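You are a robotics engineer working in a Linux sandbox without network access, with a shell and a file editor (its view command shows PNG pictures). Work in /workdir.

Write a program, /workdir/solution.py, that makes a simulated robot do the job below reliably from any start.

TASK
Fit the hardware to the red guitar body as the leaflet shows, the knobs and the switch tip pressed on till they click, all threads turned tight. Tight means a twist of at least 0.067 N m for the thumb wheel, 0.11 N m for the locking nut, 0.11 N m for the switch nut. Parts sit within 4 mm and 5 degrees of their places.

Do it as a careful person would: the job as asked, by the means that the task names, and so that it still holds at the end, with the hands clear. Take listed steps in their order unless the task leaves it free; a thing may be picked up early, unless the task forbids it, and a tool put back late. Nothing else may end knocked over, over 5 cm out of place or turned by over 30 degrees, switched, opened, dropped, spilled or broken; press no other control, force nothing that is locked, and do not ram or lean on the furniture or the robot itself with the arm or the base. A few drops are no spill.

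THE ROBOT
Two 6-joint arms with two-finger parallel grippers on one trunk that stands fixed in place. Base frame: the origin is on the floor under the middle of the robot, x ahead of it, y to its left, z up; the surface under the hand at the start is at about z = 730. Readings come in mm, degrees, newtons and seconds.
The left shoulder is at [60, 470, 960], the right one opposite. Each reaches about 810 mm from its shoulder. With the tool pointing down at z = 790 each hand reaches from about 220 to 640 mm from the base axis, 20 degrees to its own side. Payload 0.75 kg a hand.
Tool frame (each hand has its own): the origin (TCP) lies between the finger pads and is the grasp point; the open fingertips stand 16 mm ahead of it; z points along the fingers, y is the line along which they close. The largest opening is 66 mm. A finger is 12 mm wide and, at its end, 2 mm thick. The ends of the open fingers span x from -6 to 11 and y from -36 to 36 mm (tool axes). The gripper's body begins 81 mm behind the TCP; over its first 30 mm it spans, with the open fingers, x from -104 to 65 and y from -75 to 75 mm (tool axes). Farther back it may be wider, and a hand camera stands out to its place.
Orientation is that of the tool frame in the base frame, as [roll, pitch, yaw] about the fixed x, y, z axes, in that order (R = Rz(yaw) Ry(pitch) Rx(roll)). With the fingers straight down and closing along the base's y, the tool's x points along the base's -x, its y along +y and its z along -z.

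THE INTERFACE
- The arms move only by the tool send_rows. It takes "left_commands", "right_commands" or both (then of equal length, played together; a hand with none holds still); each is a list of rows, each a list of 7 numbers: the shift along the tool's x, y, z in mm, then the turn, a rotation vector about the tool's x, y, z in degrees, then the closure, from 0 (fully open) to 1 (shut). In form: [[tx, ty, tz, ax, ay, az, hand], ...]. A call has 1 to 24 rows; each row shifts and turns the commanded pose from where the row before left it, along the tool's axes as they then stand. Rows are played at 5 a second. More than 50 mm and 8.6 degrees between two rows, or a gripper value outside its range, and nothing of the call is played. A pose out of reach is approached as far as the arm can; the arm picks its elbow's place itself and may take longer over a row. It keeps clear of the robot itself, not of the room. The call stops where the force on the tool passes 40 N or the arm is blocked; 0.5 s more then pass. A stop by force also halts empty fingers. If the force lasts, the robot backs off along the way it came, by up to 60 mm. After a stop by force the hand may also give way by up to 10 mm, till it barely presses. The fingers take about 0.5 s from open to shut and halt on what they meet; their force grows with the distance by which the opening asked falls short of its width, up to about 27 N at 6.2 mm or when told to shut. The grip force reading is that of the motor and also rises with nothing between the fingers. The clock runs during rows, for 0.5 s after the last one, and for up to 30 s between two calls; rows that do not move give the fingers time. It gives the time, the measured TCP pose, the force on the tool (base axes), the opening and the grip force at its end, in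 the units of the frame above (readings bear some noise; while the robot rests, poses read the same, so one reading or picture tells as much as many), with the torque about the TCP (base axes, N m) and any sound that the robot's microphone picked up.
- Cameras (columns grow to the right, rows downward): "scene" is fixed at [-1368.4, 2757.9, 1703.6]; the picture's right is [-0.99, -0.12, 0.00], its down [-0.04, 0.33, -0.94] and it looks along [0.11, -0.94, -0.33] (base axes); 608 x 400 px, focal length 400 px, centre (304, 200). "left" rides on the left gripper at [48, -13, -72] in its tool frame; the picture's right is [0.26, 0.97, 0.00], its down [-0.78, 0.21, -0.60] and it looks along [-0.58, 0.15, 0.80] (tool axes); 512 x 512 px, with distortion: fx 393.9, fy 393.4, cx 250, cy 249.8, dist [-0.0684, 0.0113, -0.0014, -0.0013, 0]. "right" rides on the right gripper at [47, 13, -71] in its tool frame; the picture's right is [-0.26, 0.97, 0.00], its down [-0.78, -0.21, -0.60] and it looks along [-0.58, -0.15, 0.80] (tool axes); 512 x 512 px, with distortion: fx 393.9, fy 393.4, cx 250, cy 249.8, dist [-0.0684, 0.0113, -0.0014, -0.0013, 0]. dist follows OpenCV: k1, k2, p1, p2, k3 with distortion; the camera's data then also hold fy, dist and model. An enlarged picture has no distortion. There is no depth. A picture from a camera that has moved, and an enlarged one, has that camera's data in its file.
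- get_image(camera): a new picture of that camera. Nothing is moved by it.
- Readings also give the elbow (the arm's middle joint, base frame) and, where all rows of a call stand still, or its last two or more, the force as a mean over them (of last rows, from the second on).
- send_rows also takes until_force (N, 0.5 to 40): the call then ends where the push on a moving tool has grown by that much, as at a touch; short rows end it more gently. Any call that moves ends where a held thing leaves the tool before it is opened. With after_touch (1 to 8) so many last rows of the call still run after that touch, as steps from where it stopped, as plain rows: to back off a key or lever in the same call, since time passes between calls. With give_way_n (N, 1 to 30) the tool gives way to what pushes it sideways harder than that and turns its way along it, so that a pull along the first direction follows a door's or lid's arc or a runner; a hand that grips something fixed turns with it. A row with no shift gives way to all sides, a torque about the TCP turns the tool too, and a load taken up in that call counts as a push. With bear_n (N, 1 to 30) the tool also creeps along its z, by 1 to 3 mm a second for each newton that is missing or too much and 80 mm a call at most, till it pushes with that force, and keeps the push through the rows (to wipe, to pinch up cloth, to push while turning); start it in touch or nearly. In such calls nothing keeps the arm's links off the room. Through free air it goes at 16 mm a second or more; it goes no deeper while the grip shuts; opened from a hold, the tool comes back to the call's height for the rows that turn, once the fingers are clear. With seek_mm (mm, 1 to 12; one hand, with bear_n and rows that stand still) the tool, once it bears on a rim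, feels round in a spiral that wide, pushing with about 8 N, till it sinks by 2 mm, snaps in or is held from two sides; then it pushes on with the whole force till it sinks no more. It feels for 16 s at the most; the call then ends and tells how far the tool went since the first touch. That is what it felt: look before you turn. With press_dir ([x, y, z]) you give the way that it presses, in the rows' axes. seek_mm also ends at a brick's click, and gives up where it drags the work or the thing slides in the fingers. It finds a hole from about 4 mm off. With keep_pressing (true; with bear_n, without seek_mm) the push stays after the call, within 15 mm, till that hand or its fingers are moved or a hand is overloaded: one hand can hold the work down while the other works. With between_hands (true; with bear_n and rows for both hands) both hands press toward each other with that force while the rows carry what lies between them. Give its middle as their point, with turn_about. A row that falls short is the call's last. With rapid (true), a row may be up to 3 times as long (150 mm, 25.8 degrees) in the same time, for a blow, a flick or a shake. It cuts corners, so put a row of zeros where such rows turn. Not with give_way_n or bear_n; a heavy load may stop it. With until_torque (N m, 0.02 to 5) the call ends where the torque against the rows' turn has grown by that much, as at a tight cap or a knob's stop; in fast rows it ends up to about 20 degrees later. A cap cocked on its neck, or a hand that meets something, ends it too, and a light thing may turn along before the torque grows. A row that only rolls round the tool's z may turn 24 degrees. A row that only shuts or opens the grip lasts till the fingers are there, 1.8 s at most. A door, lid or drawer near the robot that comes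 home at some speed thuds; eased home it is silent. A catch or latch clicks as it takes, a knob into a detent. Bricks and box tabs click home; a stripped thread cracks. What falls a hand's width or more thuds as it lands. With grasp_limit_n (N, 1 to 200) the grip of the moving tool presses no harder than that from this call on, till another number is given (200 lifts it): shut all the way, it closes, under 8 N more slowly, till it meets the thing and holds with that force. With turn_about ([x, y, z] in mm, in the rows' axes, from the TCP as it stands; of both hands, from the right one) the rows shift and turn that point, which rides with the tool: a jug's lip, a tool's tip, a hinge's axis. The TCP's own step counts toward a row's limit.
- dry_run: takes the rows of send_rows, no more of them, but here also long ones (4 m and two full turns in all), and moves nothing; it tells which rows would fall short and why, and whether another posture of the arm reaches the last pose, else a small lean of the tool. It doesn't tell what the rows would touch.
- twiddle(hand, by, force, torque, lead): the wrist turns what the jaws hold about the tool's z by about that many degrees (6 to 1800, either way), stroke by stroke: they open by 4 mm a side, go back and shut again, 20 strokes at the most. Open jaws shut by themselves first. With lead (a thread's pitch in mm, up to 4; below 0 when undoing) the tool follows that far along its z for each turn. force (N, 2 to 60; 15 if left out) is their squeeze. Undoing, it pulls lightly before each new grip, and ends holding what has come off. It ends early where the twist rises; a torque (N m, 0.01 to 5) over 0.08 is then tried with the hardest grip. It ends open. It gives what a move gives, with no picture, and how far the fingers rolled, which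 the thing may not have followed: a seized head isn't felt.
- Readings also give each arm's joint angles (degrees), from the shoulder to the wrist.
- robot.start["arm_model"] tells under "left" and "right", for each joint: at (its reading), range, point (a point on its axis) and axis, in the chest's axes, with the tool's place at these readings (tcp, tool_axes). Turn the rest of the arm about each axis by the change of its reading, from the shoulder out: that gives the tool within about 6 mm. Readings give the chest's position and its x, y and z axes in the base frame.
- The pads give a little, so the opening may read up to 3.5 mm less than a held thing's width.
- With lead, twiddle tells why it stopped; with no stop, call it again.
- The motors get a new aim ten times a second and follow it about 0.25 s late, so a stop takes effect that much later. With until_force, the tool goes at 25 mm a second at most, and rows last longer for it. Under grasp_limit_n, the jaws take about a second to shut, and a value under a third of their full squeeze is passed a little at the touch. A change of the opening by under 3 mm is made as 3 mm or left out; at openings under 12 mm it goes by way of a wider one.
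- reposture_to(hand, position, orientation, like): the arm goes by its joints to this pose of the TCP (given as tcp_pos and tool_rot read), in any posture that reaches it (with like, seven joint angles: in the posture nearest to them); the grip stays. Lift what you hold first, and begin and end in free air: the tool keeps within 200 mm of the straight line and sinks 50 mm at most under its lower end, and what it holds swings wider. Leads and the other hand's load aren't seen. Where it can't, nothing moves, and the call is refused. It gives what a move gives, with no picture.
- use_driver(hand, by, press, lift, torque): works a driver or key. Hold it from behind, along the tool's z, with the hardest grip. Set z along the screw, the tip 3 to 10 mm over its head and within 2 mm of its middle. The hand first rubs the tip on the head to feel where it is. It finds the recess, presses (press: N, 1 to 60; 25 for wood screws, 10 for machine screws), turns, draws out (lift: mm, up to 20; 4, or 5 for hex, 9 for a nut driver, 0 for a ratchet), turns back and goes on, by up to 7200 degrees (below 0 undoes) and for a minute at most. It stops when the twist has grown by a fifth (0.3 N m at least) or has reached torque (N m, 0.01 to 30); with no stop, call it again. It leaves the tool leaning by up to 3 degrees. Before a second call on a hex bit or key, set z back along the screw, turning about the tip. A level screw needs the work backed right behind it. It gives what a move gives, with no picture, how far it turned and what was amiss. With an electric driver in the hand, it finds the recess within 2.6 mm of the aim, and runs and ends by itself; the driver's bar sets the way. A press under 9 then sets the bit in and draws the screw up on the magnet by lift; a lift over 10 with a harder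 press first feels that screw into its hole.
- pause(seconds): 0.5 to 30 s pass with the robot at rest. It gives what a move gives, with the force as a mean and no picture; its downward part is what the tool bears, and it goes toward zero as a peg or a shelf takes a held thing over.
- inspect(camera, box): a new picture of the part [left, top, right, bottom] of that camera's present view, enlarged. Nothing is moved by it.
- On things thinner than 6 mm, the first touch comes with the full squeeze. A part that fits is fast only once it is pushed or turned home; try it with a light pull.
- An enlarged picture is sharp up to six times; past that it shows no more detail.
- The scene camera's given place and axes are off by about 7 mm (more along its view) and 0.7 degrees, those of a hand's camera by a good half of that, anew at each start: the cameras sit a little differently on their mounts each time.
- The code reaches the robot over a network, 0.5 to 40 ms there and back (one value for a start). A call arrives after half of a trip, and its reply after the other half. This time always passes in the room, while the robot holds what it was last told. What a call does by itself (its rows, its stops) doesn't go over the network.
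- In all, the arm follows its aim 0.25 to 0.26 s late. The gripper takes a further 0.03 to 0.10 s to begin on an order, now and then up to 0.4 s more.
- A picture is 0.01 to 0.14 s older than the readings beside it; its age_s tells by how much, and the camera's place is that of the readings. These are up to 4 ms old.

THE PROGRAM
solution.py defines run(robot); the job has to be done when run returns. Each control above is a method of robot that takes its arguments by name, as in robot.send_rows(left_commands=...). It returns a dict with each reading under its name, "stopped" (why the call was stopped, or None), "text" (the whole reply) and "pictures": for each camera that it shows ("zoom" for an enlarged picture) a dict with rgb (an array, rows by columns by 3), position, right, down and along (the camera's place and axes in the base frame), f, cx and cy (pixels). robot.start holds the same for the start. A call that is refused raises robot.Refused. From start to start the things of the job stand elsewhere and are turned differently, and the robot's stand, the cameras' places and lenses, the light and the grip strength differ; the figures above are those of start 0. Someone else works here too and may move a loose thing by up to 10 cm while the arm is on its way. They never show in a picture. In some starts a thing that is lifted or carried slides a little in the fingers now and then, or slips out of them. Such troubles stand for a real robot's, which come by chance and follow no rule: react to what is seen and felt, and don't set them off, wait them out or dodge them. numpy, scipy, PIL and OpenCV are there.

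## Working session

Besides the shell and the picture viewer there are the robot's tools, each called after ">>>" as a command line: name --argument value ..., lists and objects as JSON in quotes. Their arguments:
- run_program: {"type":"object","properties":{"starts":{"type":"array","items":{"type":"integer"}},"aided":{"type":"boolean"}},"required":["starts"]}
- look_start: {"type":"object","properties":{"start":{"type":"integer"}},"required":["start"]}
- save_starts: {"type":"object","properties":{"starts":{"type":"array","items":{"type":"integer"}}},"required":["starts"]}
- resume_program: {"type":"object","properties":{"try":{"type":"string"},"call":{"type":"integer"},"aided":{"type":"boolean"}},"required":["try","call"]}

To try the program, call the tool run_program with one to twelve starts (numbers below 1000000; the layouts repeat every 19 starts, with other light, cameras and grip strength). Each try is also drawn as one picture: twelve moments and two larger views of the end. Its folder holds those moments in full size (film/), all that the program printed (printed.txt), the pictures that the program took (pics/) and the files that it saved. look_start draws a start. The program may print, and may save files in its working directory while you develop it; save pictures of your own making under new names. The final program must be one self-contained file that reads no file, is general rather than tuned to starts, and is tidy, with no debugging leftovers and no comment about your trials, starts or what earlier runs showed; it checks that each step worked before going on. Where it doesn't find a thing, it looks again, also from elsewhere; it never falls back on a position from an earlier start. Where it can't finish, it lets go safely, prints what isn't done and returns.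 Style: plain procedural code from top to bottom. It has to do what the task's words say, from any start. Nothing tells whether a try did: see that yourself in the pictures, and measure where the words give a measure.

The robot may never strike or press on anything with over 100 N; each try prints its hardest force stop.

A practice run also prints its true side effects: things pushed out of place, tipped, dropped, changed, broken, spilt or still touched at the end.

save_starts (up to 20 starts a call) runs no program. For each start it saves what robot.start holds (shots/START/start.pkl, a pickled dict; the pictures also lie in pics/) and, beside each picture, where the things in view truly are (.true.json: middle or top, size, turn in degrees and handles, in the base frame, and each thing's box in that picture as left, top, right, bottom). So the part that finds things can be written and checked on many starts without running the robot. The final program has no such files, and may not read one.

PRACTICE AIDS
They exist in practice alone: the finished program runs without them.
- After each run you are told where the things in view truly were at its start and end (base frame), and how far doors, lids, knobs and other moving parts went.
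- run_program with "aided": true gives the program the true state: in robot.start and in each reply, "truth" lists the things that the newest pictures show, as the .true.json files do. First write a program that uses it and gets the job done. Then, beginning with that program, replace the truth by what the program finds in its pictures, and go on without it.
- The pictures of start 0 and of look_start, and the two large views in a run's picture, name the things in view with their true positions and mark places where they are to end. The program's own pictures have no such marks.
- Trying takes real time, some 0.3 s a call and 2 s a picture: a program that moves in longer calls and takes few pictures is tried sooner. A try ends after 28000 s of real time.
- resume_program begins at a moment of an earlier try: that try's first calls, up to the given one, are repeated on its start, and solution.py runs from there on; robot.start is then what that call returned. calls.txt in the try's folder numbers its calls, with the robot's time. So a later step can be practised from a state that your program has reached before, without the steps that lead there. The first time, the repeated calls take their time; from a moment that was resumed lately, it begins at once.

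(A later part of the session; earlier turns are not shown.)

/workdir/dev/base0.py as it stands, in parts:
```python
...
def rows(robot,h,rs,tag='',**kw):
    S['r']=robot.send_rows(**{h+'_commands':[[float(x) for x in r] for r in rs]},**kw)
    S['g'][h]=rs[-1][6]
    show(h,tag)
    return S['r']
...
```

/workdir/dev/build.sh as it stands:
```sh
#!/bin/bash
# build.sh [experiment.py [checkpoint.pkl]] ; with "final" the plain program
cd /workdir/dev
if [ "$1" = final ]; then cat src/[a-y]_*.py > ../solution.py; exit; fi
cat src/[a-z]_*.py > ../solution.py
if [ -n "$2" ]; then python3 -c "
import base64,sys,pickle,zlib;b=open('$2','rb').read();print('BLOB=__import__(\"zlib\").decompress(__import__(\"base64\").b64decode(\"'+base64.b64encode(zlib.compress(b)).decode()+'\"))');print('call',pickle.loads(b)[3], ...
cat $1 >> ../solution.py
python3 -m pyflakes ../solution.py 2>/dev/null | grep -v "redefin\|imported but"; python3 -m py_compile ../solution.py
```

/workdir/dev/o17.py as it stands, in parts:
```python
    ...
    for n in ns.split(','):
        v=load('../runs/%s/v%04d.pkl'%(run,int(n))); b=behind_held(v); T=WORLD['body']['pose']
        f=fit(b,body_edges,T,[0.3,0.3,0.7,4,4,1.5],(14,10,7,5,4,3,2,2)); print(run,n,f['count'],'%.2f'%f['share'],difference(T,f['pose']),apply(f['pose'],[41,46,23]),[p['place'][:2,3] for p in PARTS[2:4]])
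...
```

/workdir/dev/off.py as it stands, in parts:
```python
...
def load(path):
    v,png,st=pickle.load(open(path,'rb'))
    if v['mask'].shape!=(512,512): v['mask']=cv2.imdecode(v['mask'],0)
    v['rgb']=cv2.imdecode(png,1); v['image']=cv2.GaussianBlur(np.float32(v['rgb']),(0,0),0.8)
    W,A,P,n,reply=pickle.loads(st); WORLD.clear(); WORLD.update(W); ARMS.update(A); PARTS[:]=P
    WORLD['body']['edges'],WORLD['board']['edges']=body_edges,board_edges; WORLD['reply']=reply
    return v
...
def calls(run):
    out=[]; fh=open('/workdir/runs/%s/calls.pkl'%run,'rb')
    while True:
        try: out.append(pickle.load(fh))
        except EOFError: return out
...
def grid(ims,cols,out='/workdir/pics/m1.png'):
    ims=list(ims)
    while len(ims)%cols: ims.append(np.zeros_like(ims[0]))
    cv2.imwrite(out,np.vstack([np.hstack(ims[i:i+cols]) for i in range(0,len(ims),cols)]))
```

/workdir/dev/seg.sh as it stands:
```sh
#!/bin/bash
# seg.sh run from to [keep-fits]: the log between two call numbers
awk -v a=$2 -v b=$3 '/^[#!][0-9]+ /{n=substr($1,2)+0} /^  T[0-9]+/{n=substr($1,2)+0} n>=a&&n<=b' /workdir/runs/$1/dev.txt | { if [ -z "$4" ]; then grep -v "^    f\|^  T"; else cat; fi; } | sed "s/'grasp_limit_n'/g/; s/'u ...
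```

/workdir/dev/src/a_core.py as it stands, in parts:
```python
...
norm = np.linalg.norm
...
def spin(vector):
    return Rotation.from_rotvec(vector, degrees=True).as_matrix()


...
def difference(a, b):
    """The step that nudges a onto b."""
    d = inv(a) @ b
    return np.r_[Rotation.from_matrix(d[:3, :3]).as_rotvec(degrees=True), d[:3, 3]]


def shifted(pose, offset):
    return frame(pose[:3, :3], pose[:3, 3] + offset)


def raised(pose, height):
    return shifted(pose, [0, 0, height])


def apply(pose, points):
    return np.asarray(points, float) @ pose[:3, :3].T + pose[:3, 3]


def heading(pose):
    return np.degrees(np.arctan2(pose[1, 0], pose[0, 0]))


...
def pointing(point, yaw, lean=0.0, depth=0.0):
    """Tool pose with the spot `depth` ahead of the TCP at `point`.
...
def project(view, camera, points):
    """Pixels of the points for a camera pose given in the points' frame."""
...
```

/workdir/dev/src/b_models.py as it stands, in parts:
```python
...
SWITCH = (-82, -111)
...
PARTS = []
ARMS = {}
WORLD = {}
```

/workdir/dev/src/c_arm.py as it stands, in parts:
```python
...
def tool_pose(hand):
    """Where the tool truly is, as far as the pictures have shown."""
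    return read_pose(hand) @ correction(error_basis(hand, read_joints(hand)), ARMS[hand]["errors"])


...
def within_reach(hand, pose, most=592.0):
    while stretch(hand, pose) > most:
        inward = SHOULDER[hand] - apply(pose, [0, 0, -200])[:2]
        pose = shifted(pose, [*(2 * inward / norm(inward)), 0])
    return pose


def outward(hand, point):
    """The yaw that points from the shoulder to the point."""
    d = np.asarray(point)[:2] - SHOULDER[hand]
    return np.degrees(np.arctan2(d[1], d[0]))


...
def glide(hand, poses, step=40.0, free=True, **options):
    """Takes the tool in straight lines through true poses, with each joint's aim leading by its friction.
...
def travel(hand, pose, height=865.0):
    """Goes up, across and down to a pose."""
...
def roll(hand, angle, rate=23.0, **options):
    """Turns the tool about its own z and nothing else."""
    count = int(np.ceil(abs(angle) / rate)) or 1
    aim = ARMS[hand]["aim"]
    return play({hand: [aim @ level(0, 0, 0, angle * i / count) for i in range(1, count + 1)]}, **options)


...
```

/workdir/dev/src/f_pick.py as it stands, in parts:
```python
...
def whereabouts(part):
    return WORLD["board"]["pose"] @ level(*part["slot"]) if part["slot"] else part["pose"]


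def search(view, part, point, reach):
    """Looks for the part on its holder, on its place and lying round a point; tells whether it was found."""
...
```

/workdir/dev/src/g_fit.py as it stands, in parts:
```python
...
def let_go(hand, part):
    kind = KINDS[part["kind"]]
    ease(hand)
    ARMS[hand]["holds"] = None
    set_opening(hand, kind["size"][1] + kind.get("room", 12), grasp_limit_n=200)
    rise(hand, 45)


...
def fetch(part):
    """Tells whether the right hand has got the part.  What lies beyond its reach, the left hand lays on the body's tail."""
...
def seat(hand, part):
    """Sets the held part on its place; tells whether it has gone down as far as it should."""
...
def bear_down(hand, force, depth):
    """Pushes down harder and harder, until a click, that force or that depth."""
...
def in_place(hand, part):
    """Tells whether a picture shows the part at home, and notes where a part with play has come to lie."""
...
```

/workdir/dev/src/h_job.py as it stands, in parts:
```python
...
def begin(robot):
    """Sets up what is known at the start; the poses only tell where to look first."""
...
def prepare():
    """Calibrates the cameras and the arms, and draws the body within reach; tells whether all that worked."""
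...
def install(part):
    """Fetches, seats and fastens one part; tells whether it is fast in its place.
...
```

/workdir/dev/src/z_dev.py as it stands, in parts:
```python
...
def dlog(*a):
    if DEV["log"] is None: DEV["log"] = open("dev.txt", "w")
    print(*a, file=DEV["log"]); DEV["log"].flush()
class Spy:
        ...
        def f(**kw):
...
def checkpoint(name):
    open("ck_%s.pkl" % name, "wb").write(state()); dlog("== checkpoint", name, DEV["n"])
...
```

```bash
cd /workdir/dev; n=$(grep "checkpoint i16" ../runs/050_start14/dev.txt | awk '{print $4}'); W=110 ./seg.sh 050_start14 $((n+9)) 1223 1 | grep -v "^ f.*bo"
```

```text
#1162 1826s r [581.0 -463.0 764.7] F[0.9 1.1 2.7] o33.0/0.0 
#1163 1828s r [579.8 -464.7 760.5] F[-4.8 -0.1 2.7] o33.0/0.0 
#1164 1830s r [585.9 -464.0 765.8] F[-1.4 -0.7 3.8] o33.0/0.1 
 T1165 [580.0 -462.0 749.0] y-86.0 t0 |
 f1165 tip 44 0.80 [ 0. -0. -0. -0.22 0.15 0. ] [ 569.79 -472.21 737.28] -0.2
 f1165 tip 44 0.75 [ 0. -0. -0. -0.22 0.16 0.02] [ 569.78 -472.2 737.31] -0.2
#1166 1831s r [585.8 -464.0 765.9] F[-5.2 -0.3 -0.1] o33.0/0.0 
#1167 1832s {g: 200} r [585.9 -464.0 766.0] F[-3.7 -0.1 -0.4] o9.3/32.5 
#1168 1834s r [584.4 -463.4 797.6] F[1.1 0.2 -4.9] o9.3/32.9 
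 T1169 [578.0 -462.0 781.0] y-87.0 t0 |
 f1169 tip 28 1.00 [ 0.01 -1.22 -0. 0.04 0.2 0. ] [ 568.34 -471.99 769.01] -0.4
 in tool [ 6.35 0.2 24.52] [ 1.01 0.03 -57.29]
= pick right switch tip -> True calls 1153-1169 t=1834 cpu 0.4
#1170 1838s r [304.5 -168.2 898.2] F[-0.4 -0.6 1.8] o9.3/33.2 
 T1171 [308.0 -180.0 879.0] y-35.0 t1 |
 f1171 tip 28 1.00 [-0. 0.42 0. -0.11 -0.03 0. ] [ 302.79 -186.55 870.31] 51.0
 in tool [ 6.46 0.17 24.52] [ 0.6 0.03 -57.3 ]
#1172 1841s r [306.3 -161.5 859.8] F[0.7 0.4 3.4] o9.3/33.3 
 T1173 [308.0 -173.0 841.0] y-36.0 t0 |
 f1173 tip 28 0.96 [-0.01 0.09 0. 0.05 0.06 0. ] [ 303. -179.12 831.9 ] 50.2
 in tool [ 6.42 0.23 24.52] [ 0.51 0.04 -57.3 ]
#1174 1843s r [307.0 -161.9 838.6] F[0.6 0.5 2.4] o9.3/32.7 
#1175 1845s r [306.1 -160.5 834.2] F[0.0 0.7 3.2] o9.3/33.3 
#1176 1847s r [306.8 -161.5 834.9] F[0.1 1.2 3.7] o9.3/32.9 
 over [ 0.28 0.29 30.51] [-0.06 -0.03 57.3 ]
#1177 1848s r [307.2 -161.5 833.2] F[0.8 0.3 6.7] o9.3/33.1 
#1178 1849s r [307.4 -161.3 833.1] F[0.4 -1.2 11.4] o9.6/33.3 
 down [ 0.89 0.48 28.66] [-0.21 -0.17 57.3 ]
#1179 1851s r [306.5 -161.0 857.7] F[-0.6 0.9 -5.8] o9.3/32.8 
#1180 1854s r [305.2 -161.0 860.0] F[-0.4 0.6 3.2] o9.3/33.2 
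 T1181 [307.0 -172.0 841.0] y-36.0 t2 |
 f1181 tip 28 0.96 [ 0. 1.22 0. -0.29 -0.08 0. ] [ 301.91 -178.94 832.14] 50.2
 in tool [ 6.71 0.15 24.52] [ -0.71 0.03 -57.3 ]
#1182 1856s r [306.9 -161.6 841.4] F[0.9 0.4 2.7] o9.3/33.1 
#1183 1858s r [306.2 -163.0 834.0] F[-0.1 0.3 2.8] o9.3/32.5 
#1184 1860s r [306.8 -162.7 834.3] F[1.5 1.6 2.8] o9.3/32.9 
 over [-0.19 -0.44 29.77] [ 0.04 -0.13 57.3 ]
#1185 1861s r [306.7 -162.5 832.9] F[-0.8 -0.2 6.5] o9.3/32.3 
#1186 1862s r [306.6 -162.4 830.7] F[-0.7 -0.4 7.2] o9.3/32.9 
#1187 1863s r [306.7 -162.5 829.0] F[-0.5 -0.1 6.8] o9.3/32.9 
#1188 1864s r [307.0 -162.5 827.7] F[-1.0 -1.4 10.0] o9.3/33.3 
 down [-0.25 -0.05 23.15] [ 0.06 -0.31 57.3 ]
= seat right switch tip -> True calls 1169-1188 t=1864 cpu 0.6
#1189 1865s r [307.4 -162.0 827.2] F[-1.6 -0.6 13.6] o9.3/33.1 
#1190 1865s r [307.6 -161.8 826.9] F[-2.9 -2.7 17.8] o9.6/33.0 
#1191 1866s r [307.8 -161.5 826.5] F[-3.5 -3.7 23.9] o9.6/33.1 
#1192 1867s r [307.9 -161.4 826.4] F[-4.8 -6.5 24.5] o9.6/33.4 
#1193 1868s r [307.5 -161.7 826.8] F[-3.1 -3.4 0.1] o9.6/32.9 
#1194 1868s {g: 200} r [308.3 -160.9 827.1] F[0.0 1.0 0.1] o22.4/0.1 
#1195 1871s r [306.0 -160.8 871.6] F[0.6 0.6 -5.7] o22.4/0.1 
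#1196 1873s r [303.9 -163.8 851.7] F[1.3 1.4 3.3] o0.0/26.0 
#1197 1875s r [304.8 -163.8 840.6] F[0.2 1.9 3.1] o0.0/26.3 
#1198 1876s r [305.1 -163.6 839.1] F[1.4 0.9 3.6] o0.0/25.4 
#1199 1876s r [304.2 -164.2 837.3] F[0.2 1.1 3.7] o0.0/26.5 
#1200 1877s r [304.5 -163.8 837.1] F[0.6 0.2 8.5] o0.0/25.7 
#1201 1878s r [305.5 -162.8 837.0] F[-0.2 0.4 11.3] o0.0/25.5 
#1202 1879s r [305.8 -162.4 836.9] F[-0.1 -0.8 16.9] o0.0/25.6 
#1203 1880s r [306.1 -162.2 836.7] F[-2.5 -3.3 19.7] o0.0/25.6 
#1204 1880s r [306.4 -161.9 836.6] F[-3.3 -4.1 27.2] o0.0/26.2 
#1205 1881s r [306.5 -161.8 836.5] F[-4.4 -5.3 33.0] o0.0/25.7 
#1206 1882s r [306.6 -161.7 836.4] F[-5.2 -7.8 37.1] o0.0/25.9 
#1207 1882s r [306.1 -162.3 837.1] F[-1.0 -2.9 6.6] o0.0/25.9 
#1208 1885s r [304.4 -164.7 876.6] F[0.4 -0.1 -4.9] o0.0/25.8 
= press_from_above right switch tip -> None calls 1195-1208 t=1885 cpu 0.1
#1209 1887s r [304.3 -161.5 850.9] F[-0.2 1.7 3.8] o0.0/26.1 
#1210 1889s r [303.9 -163.9 841.5] F[0.7 0.7 3.1] o0.0/25.1 
#1211 1890s r [303.9 -163.7 838.3] F[1.1 -0.4 2.0] o0.0/25.8 
#1212 1890s r [304.0 -163.6 837.5] F[0.9 0.9 3.8] o0.0/25.8 
#1213 1891s r [304.4 -163.2 837.0] F[0.3 0.2 8.7] o0.0/25.7 
#1214 1892s r [305.2 -162.4 837.1] F[-0.1 0.0 10.5] o0.0/26.1 
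#1215 1892s r [305.4 -162.1 836.8] F[-2.5 -1.8 13.8] o0.0/25.4 
#1216 1893s r [305.6 -161.9 836.5] F[-4.2 -4.9 19.3] o0.0/25.5 
#1217 1894s r [305.9 -161.5 836.3] F[-4.1 -4.7 24.4] o0.0/25.5 
#1218 1895s r [306.0 -161.4 836.2] F[-5.2 -7.5 29.2] o0.0/25.6 
#1219 1896s r [306.3 -161.2 836.3] F[-4.6 -6.3 35.1] o0.0/25.8 
#1220 1896s r [306.4 -160.8 837.9] F[-3.6 -4.1 1.1] o0.0/25.7 
#1221 1898s r [304.1 -162.3 876.9] F[0.5 0.3 -4.9] o0.0/25.4 
= press_from_above right switch tip -> None calls 1208-1221 t=1898 cpu 0.1
= fasten right switch tip -> False calls 1188-1221 t=1898 cpu 0.2
#1222 1902s r [250.4 -223.9 984.3] F[0.6 0.3 3.5] o65.9/0.1 
 T1223 [307.0 -173.0 809.0] y-34.0 t1 |
 f1223 tip 45 0.62 [-0.02 0. 0. 0.19 -0.56 1.28] [ 303.37 -179.6 799.29] 12.9
 f1223 tip 0 0.00 [-0. -0. 0. 0. 0. 0.] [ 570.97 -472.37 735.05] 2.7
 f1223 tip 45 0.33 [ 0. 0. -0. 0.45 1.61 0.08] [ 315.91 -163.91 776.83] -0.0
 f1223 tip 44 0.59 [-0.01 -0.01 0. 5.26 -0.02 0.25] [ 376.22 -227.05 777.78] 0.0
 f1223 tip 45 0.36 [-0.01 -0.01 0. 0.19 1.19 0.12] [407.15 -30.84 778.84] 0.0
 f1223 tip 45 0.38 [ 0.01 -0.01 -0. -2.19 2.13 0.09] [308.77 -29.89 777.15] -0.0
 f1223 tip 45 0.47 [ 0. 0. -0. 2.7 4.48 0.56] [390.16 -50.05 778.88] -0.0
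 f1223 tip 45 0.40 [-0.02 0.01 0. 1.77 6.97 0.55] [ 417.73 -161.55 779.03] 0.0
```

```bash
cd /workdir/dev; W=150 ./seg.sh 050_start14 1153 1165 1 | grep -v "^ T"; cat > t15.py <<'E'
from off import *
C={c[0]:c for c in calls('050_start14')}
for n in range(1154,1168):
    if n in C:
        _,name,kw,r=C[n]; rows=np.array(kw['right_commands']); print(n,len(rows),rows[:,:6].sum(0),r['right_tcp_pos'],r['right_tool_rot'],np.array(r['right_joint angles'])[[0,1,3,4,5,6]])
for n in (1156,1159,1160,1161,1165):
    try: v=load('../runs/050_start14/v%04d.pkl'%n)
    except: continue
    print(n,v['tool'][:3,3],v['tool'][:3,2]*57.3,ARMS['right']['lag'],ARMS['right']['errors'],PARTS[16]['pose'][:3,3])
E
python3 t15.py
```

```text
#1153 1808s r [213.3 54.1 844.4] F[-0.4 0.7 -4.3] o37.8/0.0 
= fasten right tone knob -> True calls 1145-1153 t=1808 cpu 0.0
= install tone knob -> True calls 1104-1153 t=1808 cpu 1.3
== checkpoint i16 1153
#1154 1814s r [586.6 -457.7 810.4] F[-1.4 -0.1 2.3] o33.0/0.2 
#1155 1815s r [586.6 -457.7 810.2] F[-1.5 0.3 2.1] o33.0/0.1 
 f1156 board 85 0.86 [ 0.15 -0.04 -0.12 0.16 -0.41 -0.44] [ 567.95 -407.44 735.61] 2.7
 f1156 tip 47 0.72 [ 0.01 0.01 -0. -0.05 -0.11 0. ] [ 570.93 -472.48 735.05] -0.2
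 f1156 tip 47 0.32 [ 0. 0. -0. 0.54 -0.22 0. ] [ 575.51 -472.6 735.05] -0.2
 f1156 tip 47 0.19 [-0. 0. -0. 0.09 0.25 -0. ] [ 575.02 -482.14 735.05] -0.2
 f1156 tip 47 0.79 [ 0. 0. -0. -0.8 0.03 2.34] [ 570.17 -472.34 737.39] -0.2
 f1156 tip 47 0.79 [ 0. 0. -0. -4.67 -0.01 1.96] [ 570.3 -472.38 737.01] -0.2
 f1156 tip 47 0.19 [-0. 0. -0. 0.12 0.22 -0.31] [ 575.05 -482.16 734.73] -0.2
#1157 1817s r [585.5 -464.0 771.0] F[0.4 -0.2 1.6] o33.0/0.1 
 f1158 tip 44 0.61 [ 0. 0.01 -0. 0.12 0.08 0. ] [ 571.04 -472.4 735.05] -0.2
 f1158 tip 44 0.77 [ 0. 0. -0. -0.92 0.12 2.23] [ 570. -472.36 737.28] -0.2
#1159 1819s r [581.8 -462.2 762.3] F[0.3 0.1 3.3] o33.0/0.1 
#1160 1821s r [579.6 -464.7 760.0] F[-4.5 0.9 1.7] o33.0/0.2 
#1161 1823s r [585.8 -464.5 766.8] F[2.0 0.0 3.2] o33.0/0.1 
#1162 1826s r [581.0 -463.0 764.7] F[0.9 1.1 2.7] o33.0/0.0 
#1163 1828s r [579.8 -464.7 760.5] F[-4.8 -0.1 2.7] o33.0/0.0 
#1164 1830s r [585.9 -464.0 765.8] F[-1.4 -0.7 3.8] o33.0/0.1 
 f1165 tip 44 0.80 [ 0. -0. -0. -0.22 0.15 0. ] [ 569.79 -472.21 737.28] -0.2
 f1165 tip 44 0.75 [ 0. -0. -0. -0.22 0.16 0.02] [ 569.78 -472.2 737.31] -0.2
1154 24 [-383.69 -513.51    7.88    1.35   -4.57    1.23] [586.6, -457.7, 810.4] [174.7, 2.1, 177.5] [-0.6 43.  72.6  5.9 62.2 -1. ]
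1155 1 [0. 0. 0. 0. 0. 0.] [586.6, -457.7, 810.2] [174.7, 2.1, 177.5] [-0.6 43.  72.7  5.9 62.2 -1. ]
1157 8 [ 5.   -9.11 40.96  1.61 -0.39  0.18] [585.5, -464.0, 771.0] [176.3, 3.0, 177.0] [-0.7 46.1 75.   4.3 55.9 -0.2]
1159 8 [ 3.25 -0.07  7.06 -0.16  0.55  0.04] [581.8, -462.2, 762.3] [176.2, 2.0, 177.3] [-0.6 47.  75.1  4.5 55.9 -0.4]
1160 8 [-0.32 -1.4  -1.01  0.16 -0.32  0.05] [579.6, -464.7, 760.0] [176.3, 2.3, 177.2] [-0.8 46.7 76.2  4.4 54.7 -0.6]
1161 8 [-2.94  1.12 -3.62 -0.03 -0.17  0.14] [585.8, -464.5, 766.8] [176.2, 3.1, 177.0] [-0.8 46.6 75.   4.5 55.3 -0.4]
1162 8 [ 3.17  0.33  2.94  0.06  0.64 -0.03] [581.0, -463.0, 764.7] [176.3, 2.0, 176.9] [-0.6 46.6 75.3  4.4 56.  -0.1]
1163 8 [-0.51 -0.16  0.39 -0.15 -0.27 -0.04] [579.8, -464.7, 760.5] [176.2, 2.0, 177.0] [-0.9 46.9 75.7  4.6 55.4 -0.5]
1164 8 [-2.45  0.85 -3.18  0.16 -0.46 -0.17] [585.9, -464.0, 765.8] [176.3, 2.7, 177.0] [-0.7 47.  74.4  4.4 55.9 -0.3]
1166 1 [-4.51  1.9  -8.44 -0.1  -0.94 -0.09] [585.8, -464.0, 765.9] [176.3, 2.7, 177.0] [-0.7 47.  74.4  4.4 55.9 -0.3]
1167 1 [0. 0. 0. 0. 0. 0.] [585.9, -464.0, 766.0] [176.3, 2.7, 177.0] [-0.7 47.  74.4  4.4 56.  -0.3]
1156 [ 576.88 -466.88  805.83] [ -0.41   1.44 -57.28] [-0.02 -1.06  0.55 -0.93 -0.72  0.8 ] [ 0.41  0.29  0.07 -4.37  2.13 -0.06  0.09 -0.06 -0.01  0.04  0.13] [ 570.94 -471.96  735.44]
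1165 [ 576.09 -472.38  761.83] [  0.21   0.03 -57.3 ] [ 0.08 -1.18  1.05 -0.91 -0.88  0.76] [ 0.41  0.29  0.07 -4.37  2.13 -0.06  0.09 -0.06 -0.01  0.04  0.13] [ 570.   -472.36  737.28]
```

View /workdir/runs/050_start14/film.png

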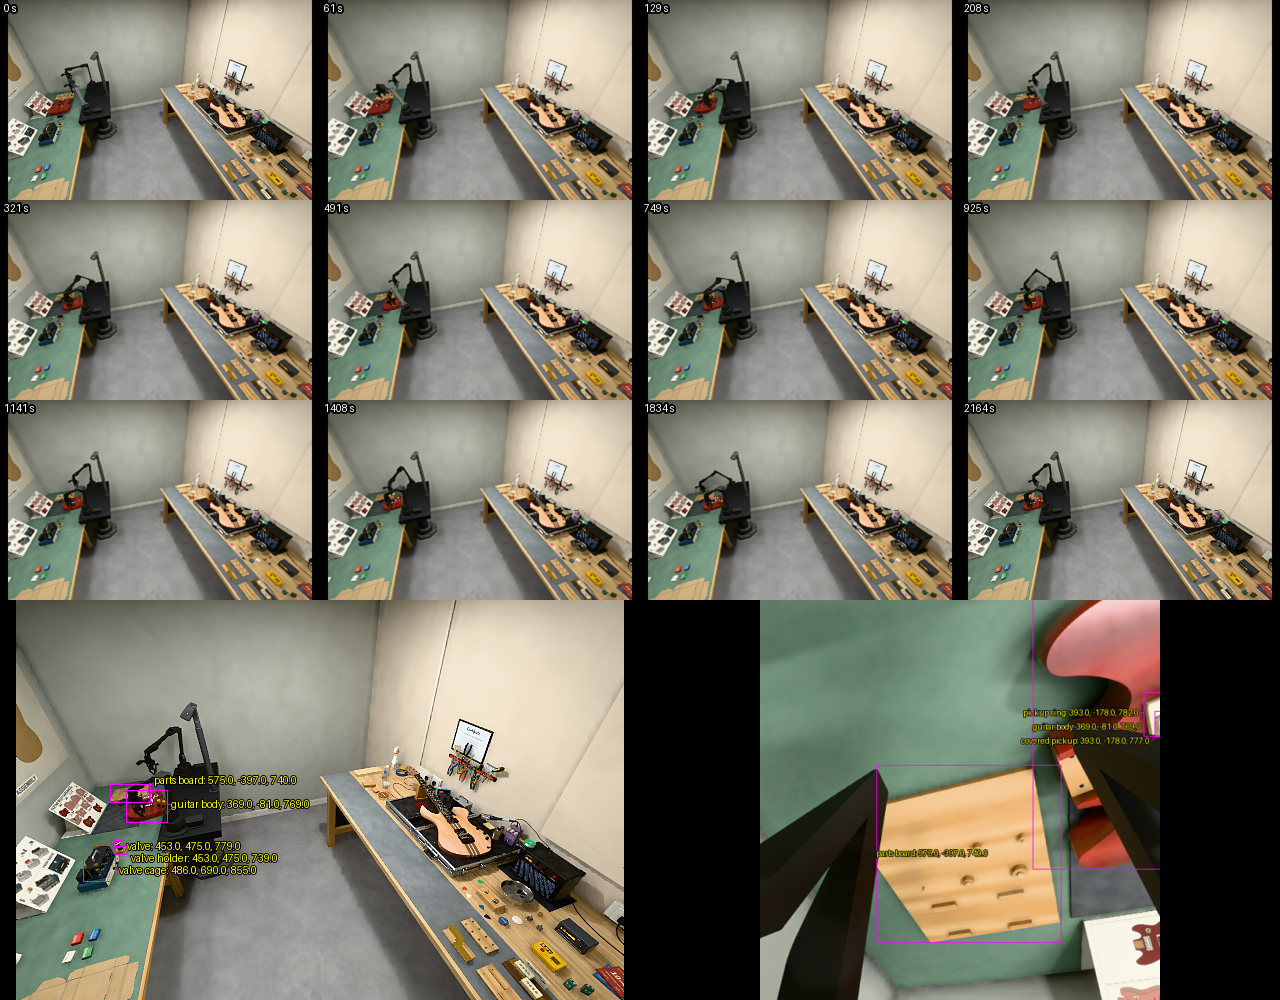

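```bash
cd /workdir/dev; W=100 ./seg.sh 050_start14 1231 1268 1 | grep -v "^ f.*bo" | grep -v "^ f"; cat > o18.py <<'E'
from off import *
import sys
ims=[]
for a in sys.argv[1:]:
    run,ns=a.split(':')
    for n in ns.split(','):
        v=load('../runs/%s/v%04d.pkl'%(run,int(n)))
        u=project(v,v['camera'],apply(WORLD['body']['pose'],[*SWITCH,28])).astype(int); u=np.clip(u,64,448)
        im=cv2.resize(v['rgb'][u[1]-64:u[1]+64,u[0]-64:u[0]+64,::-1],None,fx=3,fy=3,interpolation=cv2.INTER_CUBIC); cv2.putText(im,'%s %s'%(run,n),(4,14),0,.5,(255,0,255),1); ims.append(im)
grid(ims,min(4,len(ims)))
E
ls ../runs/050_start14/v12[2-9]* | xargs -n1 basename | tr '\n' ' '
```

```text
 T1231 [307.0 -173.0 809.0] y-34.0 t1 |
= find_part switch tip -> True calls 1221-1231 t=1918 cpu 1.3
#1232 1922s r [298.7 -160.8 873.8] F[-0.3 1.2 3.4] o33.0/0.0 
 T1233 [307.0 -173.0 809.0] y-34.0 t1 |
#1234 1924s r [303.6 -163.9 835.3] F[0.8 1.9 3.7] o33.0/0.0 
 T1235 [307.0 -173.0 809.0] y-34.0 t1 |
#1236 1926s r [304.1 -164.6 827.9] F[-0.2 0.2 3.2] o33.0/0.1 
#1237 1928s r [303.6 -166.0 825.3] F[0.3 -0.1 3.8] o33.0/0.1 
#1238 1930s r [303.3 -165.0 827.9] F[0.5 0.7 2.3] o33.0/0.1 
 T1239 [307.0 -173.0 809.0] y-34.0 t1 |
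#1240 1931s r [303.3 -165.3 828.0] F[0.5 0.8 -2.2] o33.0/0.2 
#1241 1932s {g: 200} r [303.2 -165.2 828.0] F[1.5 1.9 -0.2] o9.6/33.0 
#1242 1934s r [301.6 -166.2 862.1] F[0.2 0.5 -5.1] o9.6/33.0 
 T1243 [306.0 -174.0 842.0] y-34.0 t4 |
 in tool [ 1.69 -0.63 25.51] [ 1.95 0.43 -57.27]
= pick right switch tip -> True calls 1231-1243 t=1934 cpu 0.3
#1244 1937s r [300.7 -163.3 893.3] F[0.1 1.0 2.9] o9.6/32.9 
 T1245 [306.0 -172.0 874.0] y-33.0 t4 |
 in tool [ 1.73 -0.71 25.51] [ 2.8 0.45 -57.23]
#1246 1939s r [302.2 -162.9 860.7] F[0.6 0.9 3.0] o9.6/32.9 
 T1247 [306.0 -172.0 842.0] y-33.0 t4 |
 in tool [ 1.64 -0.65 25.5 ] [ 2.4 0.49 -57.25]
#1248 1941s r [303.8 -163.3 840.0] F[1.0 1.4 2.3] o9.6/33.3 
#1249 1943s r [301.3 -163.6 835.7] F[0.1 1.8 3.2] o9.6/32.7 
#1250 1945s r [304.2 -163.9 834.6] F[1.5 0.2 3.3] o9.6/33.4 
#1251 1948s r [302.4 -163.9 836.1] F[0.6 0.5 3.4] o9.6/33.0 
#1252 1950s r [303.7 -164.9 835.0] F[0.4 1.0 3.7] o9.6/32.6 
#1253 1952s r [302.5 -165.6 833.4] F[0.9 1.0 1.7] o9.6/33.2 
#1254 1954s r [303.0 -163.0 836.8] F[0.4 1.3 3.2] o9.6/32.7 
 over [-0.23 1.11 31.87] [ 0.26 -0.15 57.3 ]
#1255 1955s r [303.4 -163.4 834.8] F[0.9 1.0 3.2] o9.6/33.0 
#1256 1956s r [303.5 -163.4 832.7] F[-0.8 -0.1 6.9] o9.6/32.4 
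#1257 1957s r [304.3 -162.9 829.6] F[-0.4 -0.9 6.6] o9.6/32.9 
#1258 1958s r [304.4 -163.1 828.2] F[-1.6 -2.2 9.8] o9.6/32.8 
 down [ 0.71 0.88 23.29] [ 0.26 -0.13 57.3 ]
= seat right switch tip -> True calls 1243-1258 t=1958 cpu 0.4
#1259 1958s r [304.7 -162.9 827.9] F[-2.8 -2.4 14.6] o9.6/32.8 
#1260 1959s r [304.9 -162.7 827.7] F[-2.7 -3.8 18.0] o9.6/33.3 
#1261 1960s r [305.4 -162.3 827.5] F[-1.7 -3.3 21.4] o9.6/32.7 
#1262 1961s r [305.5 -162.2 827.4] F[-3.3 -6.2 23.9] o9.6/33.0 
#1263 1961s r [306.1 -162.1 826.6] F[-4.5 -7.6 26.3] o9.6/33.2 
#1264 1962s r [305.8 -162.5 827.0] F[-0.9 -1.7 0.7] o9.6/33.0 
#1265 1963s {g: 200} r [306.0 -162.2 827.1] F[0.0 0.3 0.1] o22.7/0.1 
#1266 1965s r [304.8 -162.3 871.6] F[-0.7 1.1 -4.2] o22.7/0.1 
#1267 1968s r [303.7 -164.0 851.9] F[-0.8 -1.1 2.8] o0.0/25.4 
#1268 1970s r [305.0 -162.8 841.6] F[0.3 0.7 3.6] o0.0/26.3 
v1223.pkl v1225.pkl v1227.pkl v1229.pkl v1231.pkl v1233.pkl v1235.pkl v1239.pkl v1243.pkl v1245.pkl v1247.pkl 
```

```bash
cd /workdir/dev; python3 o18.py 050_start14:1173,1223,1233,1235,1239,1247 048_start9:1155,1159; for s in 0 1 2 3 6 10 11 15 17 18; do n=$(grep "checkpoint i16" ../runs/050_start$s/dev.txt | awk '{print $4}'); echo "start $s: $(./seg.sh 050_start$s $n 9999 | grep -B4 "snap" | grep -v "=" | sed 's/.*\[\(.*\) \(.*\) \(.*\)\] F\[\(.*\)\] o.*/\3 F\4;/' | tr '\n' ' ')"; done
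```

```text
start 0: 820.3 F-0.9 -1.3 9.7;  down [ 0.68 0.52 19.35] [-0.04 -0.14 57.3 ] 819.2 F-2.5 -1.7 13.6; 816.0 F1.0 0.8 8.2; 
start 1: 819.8 F-2.5 -3.8 17.5; 816.5 F-2.7 -0.9 14.2; 815.5 F-1.7 -1.7 13.7; 813.9 F-2.2 -2.7 14.7; 809.2 F1.1 1.6 9.0; 
start 2: 821.2 F0.1 0.6 9.3;  down [ 0.74 0.26 19.53] [-0.2 -0.2 57.3] 820.6 F-2.2 -1.3 12.0; 817.1 F-1.2 -0.1 8.3; 
start 3: 820.5 F-3.0 -3.1 11.7;  down [-0.58 0.06 21.59] [-0.06 0.09 57.3 ] 819.9 F-3.1 -3.2 12.8; 816.1 F-0.7 -1.4 9.4; 
start 6:  down [ 0.22 -0.11 20.73] [ 0.02 -0.17 57.3 ] 820.7 F-1.1 -2.3 12.8; 818.2 F0.8 -0.2 8.4; 815.6 F0.3 -0.1 9.2; 
start 10: 822.1 F-1.2 -2.0 8.9; 821.1 F-1.7 -2.3 13.9;  down [ 0.18 0.19 19.65] [-0.2 -0.31 57.3 ] 818.0 F-0.1 -0.5 8.4; 
start 11: 819.4 F-0.1 -1.0 11.3; 818.9 F-1.1 0.1 12.7; 815.7 F0.3 0.5 8.9; 814.3 F1.4 0.9 8.9; 
start 15: 825.1 F-4.5 -6.5 17.9; 824.2 F-5.7 -6.4 18.8; 822.7 F-3.9 -6.0 17.6; 819.1 F-2.6 -3.1 13.3; 815.7 F0.2 0.2 9.2; 
start 17: 819.3 F-0.7 -1.6 16.3; 819.0 F-2.4 -2.8 20.1; 816.4 F-1.7 -2.8 17.2; 815.0 F-2.3 -2.0 18.9; 810.2 F-0.7 -1.2 13.9; 
start 18: 822.1 F-1.5 -2.3 10.9;  down [-0.01 0.25 20.84] [-0.15 -0.17 57.3 ] 819.8 F0.4 0.7 9.3; 817.3 F0.0 0.0 9.1; 
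```

View /workdir/pics/m1.png

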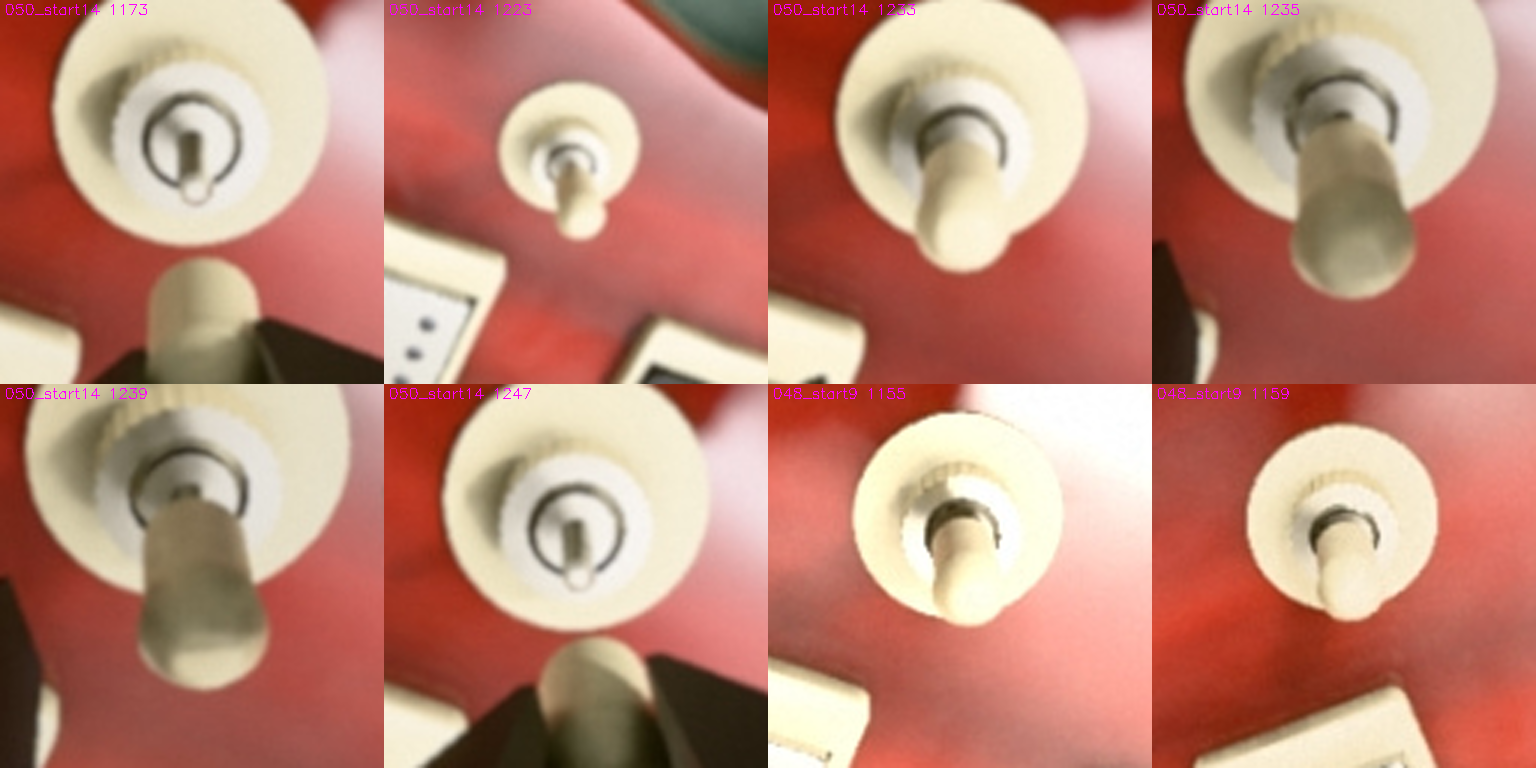

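```bash
cd /workdir/dev; cat > t16.py <<'E'
from off import *
import re
for d in sorted(glob.glob('../runs/050*')):
    txt=open(d+'/dev.txt').read()
    n0=int(re.search(r'checkpoint i16 (\d+)',txt).group(1))
    ends=[int(x) for x in re.findall(r'= seat right switch tip -> True calls \d+-(\d+)',txt)]
    vs=sorted(int(f[-8:-4]) for f in glob.glob(d+'/v*.pkl'))
    for e in ends:
        n=max(v for v in vs if v<e); v=load(d+'/v%04d.pkl'%n); T={t['name']:t for t in v['truth']}
        g=lambda k:[t for nm,t in T.items() if nm.endswith(k)]
        print(d[12:],n,[(t['centre'],t['yaw'],t.get('tilt')) for t in g('switch tip')+g('switch nut')+g('washer')], 'body %.1f'%heading(WORLD['body']['pose']),(WORLD['body']['pose'][:2,2]*57.3).round(1),PARTS[16]['in_tool'][:3,3].round(1))
print(v['truth'][:2])
E
python3 t16.py
```

```text
start0 1117 [([283.0, -177.0, 844.0], -23.0, 3), ([284.0, -176.0, 783.0], -42.0, 1), ([284.0, -177.0, 778.0], -41.0, 1)] body 7.6 [-1.2  0.2] [ 2.1 -0.1 22.9]
start1 1071 [([292.0, -179.0, 842.0], -21.0, 2), ([294.0, -180.0, 783.0], -36.0, 1), ([294.0, -180.0, 778.0], -38.0, 1)] body 10.3 [-1.3  0.4] [ 3.  0. 23.]
start10 1073 [([295.0, -179.0, 844.0], -47.0, 3), ([298.0, -179.0, 783.0], -69.0, 1), ([297.0, -179.0, 778.0], -64.0, 1)] body 12.6 [-1.2 -0.1] [ 2.6 -0.1 22.3]
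start11 1359 [([296.0, -175.0, 783.0], -70.0, 1), ([296.0, -176.0, 778.0], -68.0, 1)] body 10.3 [-1.4  0.4] [ 1.9 -0.  22.2]
start12 1202 [([295.0, -179.0, 839.0], -28.0, 11), ([296.0, -179.0, 783.0], -49.0, 1), ([296.0, -178.0, 778.0], -46.0, 1)] body 10.8 [-0.9  0.1] [ 7.   0.9 22.1]
start14 1181 [([307.0, -172.0, 841.0], -36.0, 2), ([308.0, -173.0, 783.0], -56.0, 1), ([307.0, -174.0, 778.0], -58.0, 1)] body 12.9 [-1.  -0.2] [ 6.4  0.2 24.5]
start14 1247 [([306.0, -172.0, 842.0], -33.0, 4), ([308.0, -173.0, 783.0], -56.0, 1), ([307.0, -174.0, 778.0], -58.0, 1)] body 12.9 [-0.9 -0.2] [ 1.7 -0.7 25.5]
start14 1349 [([306.0, -173.0, 839.0], -34.0, 32), ([308.0, -173.0, 783.0], -56.0, 1), ([307.0, -174.0, 778.0], -58.0, 1)] body 12.9 [-1.2 -0.1] [ 3.   0.5 21.9]
start15 1171 [([299.0, -169.0, 840.0], -28.0, 26), ([299.0, -169.0, 783.0], -50.0, 1), ([299.0, -169.0, 778.0], -44.0, 1)] body 9.7 [-1.1 -0.1] [10.2  0.4 20.6]
start17 1259 [([293.0, -180.0, 842.0], -56.0, 2), ([294.0, -179.0, 783.0], -89.0, 1), ([293.0, -180.0, 778.0], -72.0, 1)] body 10.6 [-1.3  0.1] [ 1.  -0.  22.7]
start18 1498 [([289.0, -180.0, 841.0], -47.0, 3), ([291.0, -179.0, 783.0], -74.0, 1), ([291.0, -178.0, 778.0], -60.0, 1)] body 9.8 [-1.1 -0. ] [ 4.   0.2 23.1]
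start2 1131 [([305.0, -181.0, 846.0], -52.0, 2), ([307.0, -181.0, 783.0], -73.0, 1), ([307.0, -182.0, 778.0], -66.0, 1)] body 13.8 [-1.1 -0. ] [ 2.5 -0.2 23.5]
start3 1122 [([301.0, -176.0, 843.0], -52.0, 1), ([301.0, -176.0, 783.0], 77.0, 1), ([300.0, -176.0, 778.0], -68.0, 1)] body 10.3 [-1.2  0. ] [ 4.1  0.1 21.5]
start6 1107 [([294.0, -182.0, 843.0], -30.0, 4), ([297.0, -181.0, 783.0], -48.0, 1), ([297.0, -182.0, 778.0], -46.0, 1)] body 11.9 [-1.1 -0. ] [ 3.2 -0.7 23.5]
[{'name': 'open-coil pickup', 'centre': [365.0, -99.0, 777.0], 'size': [38.0, 84.0, 25.0], 'yaw': -79.0, 'tilt': 1, 'foot_top_z': [764.0, 790.0]}, {'name': 'pickup ring', 'centre': [365.0, -100.0, 782.0], 'size': [47.0, 94.0, 7.0], 'yaw': -79.0, 'tilt': 1, 'foot_top_z': [777.0, 786.0]}]
```

```bash
cd /workdir/dev; cat > x24.py <<'E'
VAR=[0]
def lower(hand, pose, before=(), rise=24.0, **options):
    v=VAR[0]
    side = spin([0, 0, outward(hand, pose[:3, 3])]) @ [7*(v>0), 4, 0]
    top = within_reach(hand, shifted(raised(pose, rise), side), 601)
    off = (top-pose)[:3,3]
    p = {0:99,1:1,2:2}[v]
    return glide(hand, [*before, top, *(shifted(pose, off*[s**p,s**p,s]) for s in (0.65, 0.35, 0.15, 0.04, 0))], **options)
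def run(robot):
    begin(robot)
    for spot in ((500,-650,762),(360,-650,760),(600,-640,764),(300,-180,835),(400,-200,850)):
        P=pointing(spot,outward("right",spot))
        for v in (0,1,2):
            VAR[0]=v
            travel("right",raised(P,50)); m=[]
            for k in range(6):
                lower("right",P); d=difference(P,tool_pose("right")); m.append(d[3:])
            m=np.array(m); dlog("STROKE",spot,v,norm(m[:,:2],axis=1).round(1),np.abs(m[:,2]).round(1))
    VAR[0]=1
    prepare()
    for i in (8,11):
        PARTS[i]["fitted"]=install(PARTS[i])
    checkpoint("tip")
    part=PARTS[16]; part["pose"]=whereabouts(part)
    if fetch(part) and seat("right",part):
        checkpoint("seated")
        bear_down("right",24,9)
        for a in (20,20,-60,-20):
            if WORLD["clicks"]: break
            roll("right",a,5); dlog("rolled",a)
        let_go("right",part); in_place("right",part)
E
./build.sh x24.py
```

```text
(no output)
```

>>> run_program --starts '[14,12,15]' --aided true

```text
start 14: the program ran to its end; ended at 911 s after 528 calls; force stops 43, the hardest at 42 N; side effects: gb switch tip is still touched; picture: runs/051_start14/film.png
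truly, at the start (base frame, mm): open-coil pickup middle [506.0, 263.0, 742.0], turned -91.0 degrees; pickup ring middle [665.0, -342.0, 749.0], turned -87.0 degrees; covered pickup middle [475.0, 334.0, 742.0], turned -107.0 degrees; pickup ring middle [670.0, -442.0, 749.0], turned -87.0 degrees; guitar bridge middle [642.0, 250.0, 736.0], turned -88.0 degrees; tailpiece middle [641.0, 298.0, 737.0], turned -81.0 degrees; thumb wheel middle [513.0, -317.0, 749.0], turned -87.0 degrees; locking nut middle [519.0, -429.0, 746.0], turned -87.0 degrees; thumb wheel middle [516.0, -373.0, 749.0], turned -87.0 degrees; locking nut middle [523.0, -485.0, 746.0], turned -87.0 degrees; volume knob middle [453.0, -321.0, 747.0], turned -87.0 degrees; volume knob middle [460.0, -432.0, 747.0], turned -87.0 degrees; tone knob middle [456.0, -376.0, 747.0], turned -87.0 degrees; tone knob middle [463.0, -488.0, 747.0], turned -87.0 degrees; switch nut middle [578.0, -397.0, 751.0], turned -87.0 degrees; switch tip middle [581.0, -462.0, 749.0], turned -87.0 degrees
truly, at the end (base frame, mm): open-coil pickup middle [506.0, 263.0, 742.0], turned -91.0 degrees; pickup ring middle [662.0, -342.0, 749.0], turned -87.0 degrees; covered pickup middle [475.0, 334.0, 742.0], turned -107.0 degrees; tailpiece middle [641.0, 298.0, 737.0], turned -81.0 degrees; switch washer middle [475.0, -106.0, 780.0], turned -63.0 degrees; switch nut middle [475.0, -106.0, 785.0], turned -99.0 degrees; switch tip middle [475.0, -108.0, 838.0], turned -37.0 degrees; guitar body middle [557.0, -31.0, 770.0], turned -90.0 degrees; valve middle [453.0, 475.0, 779.0], turned -90.0 degrees; valve holder middle [453.0, 475.0, 739.0], turned -90.0 degrees; parts board middle [575.0, -398.0, 740.0],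 turned -87.0 degrees; leaflet middle [827.0, -30.0, 863.0], turned -90.0 degrees; valve cage middle [486.0, 690.0, 855.0], turned -90.0 degrees

start 12: the program ran to its end; ended at 713 s after 424 calls; force stops 42, the hardest at 45 N; side effects: none; picture: runs/051_start12/film.png
truly, at the start (base frame, mm): open-coil pickup middle [476.0, 263.0, 742.0], turned -88.0 degrees; pickup ring middle [575.0, -355.0, 749.0], turned -80.0 degrees; covered pickup middle [500.0, 342.0, 742.0], turned -69.0 degrees; pickup ring middle [593.0, -453.0, 749.0], turned -80.0 degrees; guitar bridge middle [655.0, 254.0, 736.0], turned -93.0 degrees; tailpiece middle [701.0, 319.0, 737.0], turned -120.0 degrees; switch washer middle [483.0, -351.0, 748.0], turned -80.0 degrees; thumb wheel middle [422.0, -348.0, 749.0], turned -80.0 degrees; locking nut middle [441.0, -458.0, 746.0], turned -80.0 degrees; thumb wheel middle [431.0, -403.0, 749.0], turned -80.0 degrees; locking nut middle [451.0, -513.0, 746.0], turned -80.0 degrees; volume knob middle [363.0, -358.0, 747.0], turned -80.0 degrees; volume knob middle [382.0, -468.0, 747.0], turned -80.0 degrees; tone knob middle [372.0, -413.0, 747.0], turned -80.0 degrees; tone knob middle [392.0, -523.0, 747.0], turned -80.0 degrees; switch nut middle [495.0, -420.0, 751.0], turned -80.0 degrees
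truly, at the end (base frame, mm): open-coil pickup middle [476.0, 263.0, 742.0], turned -88.0 degrees; pickup ring middle [574.0, -355.0, 749.0], turned -80.0 degrees; covered pickup middle [500.0, 342.0, 742.0], turned -69.0 degrees; guitar bridge middle [655.0, 254.0, 736.0], turned -93.0 degrees; tailpiece middle [701.0, 319.0, 737.0], turned -120.0 degrees; switch washer middle [289.0, -173.0, 778.0], turned -22.0 degrees; switch nut middle [289.0, -172.0, 783.0], turned -65.0 degrees; switch tip middle [289.0, -172.0, 804.0], turned -25.0 degrees; guitar body middle [361.0, -88.0, 769.0], turned -83.0 degrees; valve middle [453.0, 475.0, 779.0], turned -90.0 degrees; valve holder middle [453.0, 475.0, 739.0], turned -90.0 degrees; parts board middle [494.0, -420.0, 740.0], turned -80.0 degrees; scrap tray middle [583.0, 460.0, 746.0], turned -90.0 degrees; burnt valve middle [486.0, 644.0, 833.0], turned -90.0 degrees; valve cage middle [486.0, 690.0, 855.0], turned -90.0 degrees; valve middle [486.0, 702.0, 833.0], turned -90.0 degrees

start 15: the program ran to its end; ended at 646 s after 369 calls; force stops 42, the hardest at 44 N; side effects: none; picture: runs/051_start15/film.png
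truly, at the start (base frame, mm): open-coil pickup middle [396.0, 250.0, 742.0], turned -71.0 degrees; pickup ring middle [683.0, -352.0, 749.0], turned -82.0 degrees; covered pickup middle [474.0, 344.0, 742.0], turned -86.0 degrees; pickup ring middle [696.0, -451.0, 749.0], turned -82.0 degrees; tailpiece middle [634.0, 345.0, 737.0], turned -57.0 degrees; switch washer middle [591.0, -345.0, 748.0], turned -82.0 degrees; thumb wheel middle [529.0, -339.0, 749.0], turned -82.0 degrees; locking nut middle [545.0, -450.0, 746.0], turned -82.0 degrees; thumb wheel middle [537.0, -395.0, 749.0], turned -82.0 degrees; locking nut middle [553.0, -506.0, 746.0], turned -82.0 degrees; volume knob middle [470.0, -348.0, 747.0], turned -82.0 degrees; volume knob middle [485.0, -459.0, 747.0], turned -82.0 degrees; tone knob middle [478.0, -403.0, 747.0], turned -82.0 degrees; tone knob middle [493.0, -514.0, 747.0], turned -82.0 degrees; switch nut middle [600.0, -414.0, 751.0], turned -82.0 degrees; switch tip middle [609.0, -479.0, 749.0], turned -82.0 degrees
truly, at the end (base frame, mm): open-coil pickup middle [396.0, 250.0, 742.0], turned -71.0 degrees; pickup ring middle [682.0, -352.0, 749.0], turned -82.0 degrees; covered pickup middle [474.0, 344.0, 742.0], turned -86.0 degrees; pickup ring middle [696.0, -451.0, 749.0], turned -82.0 degrees; guitar bridge middle [569.0, 244.0, 736.0], turned -86.0 degrees; tailpiece middle [634.0, 345.0, 737.0], turned -57.0 degrees; switch washer middle [312.0, -176.0, 778.0], turned -46.0 degrees; switch nut middle [312.0, -175.0, 783.0], turned -50.0 degrees; switch tip middle [312.0, -175.0, 804.0], turned -27.0 degrees; guitar body middle [374.0, -83.0, 770.0], turned -76.0 degrees; valve middle [453.0, 475.0, 779.0],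 turned -90.0 degrees; valve holder middle [453.0, 475.0, 739.0], turned -90.0 degrees; scrap tray middle [583.0, 460.0, 746.0], turned -90.0 degrees; burnt valve middle [486.0, 644.0, 833.0], turned -90.0 degrees; parts board middle [600.0, -414.0, 740.0], turned -82.0 degrees; valve cage middle [486.0, 690.0, 855.0], turned -90.0 degrees
```

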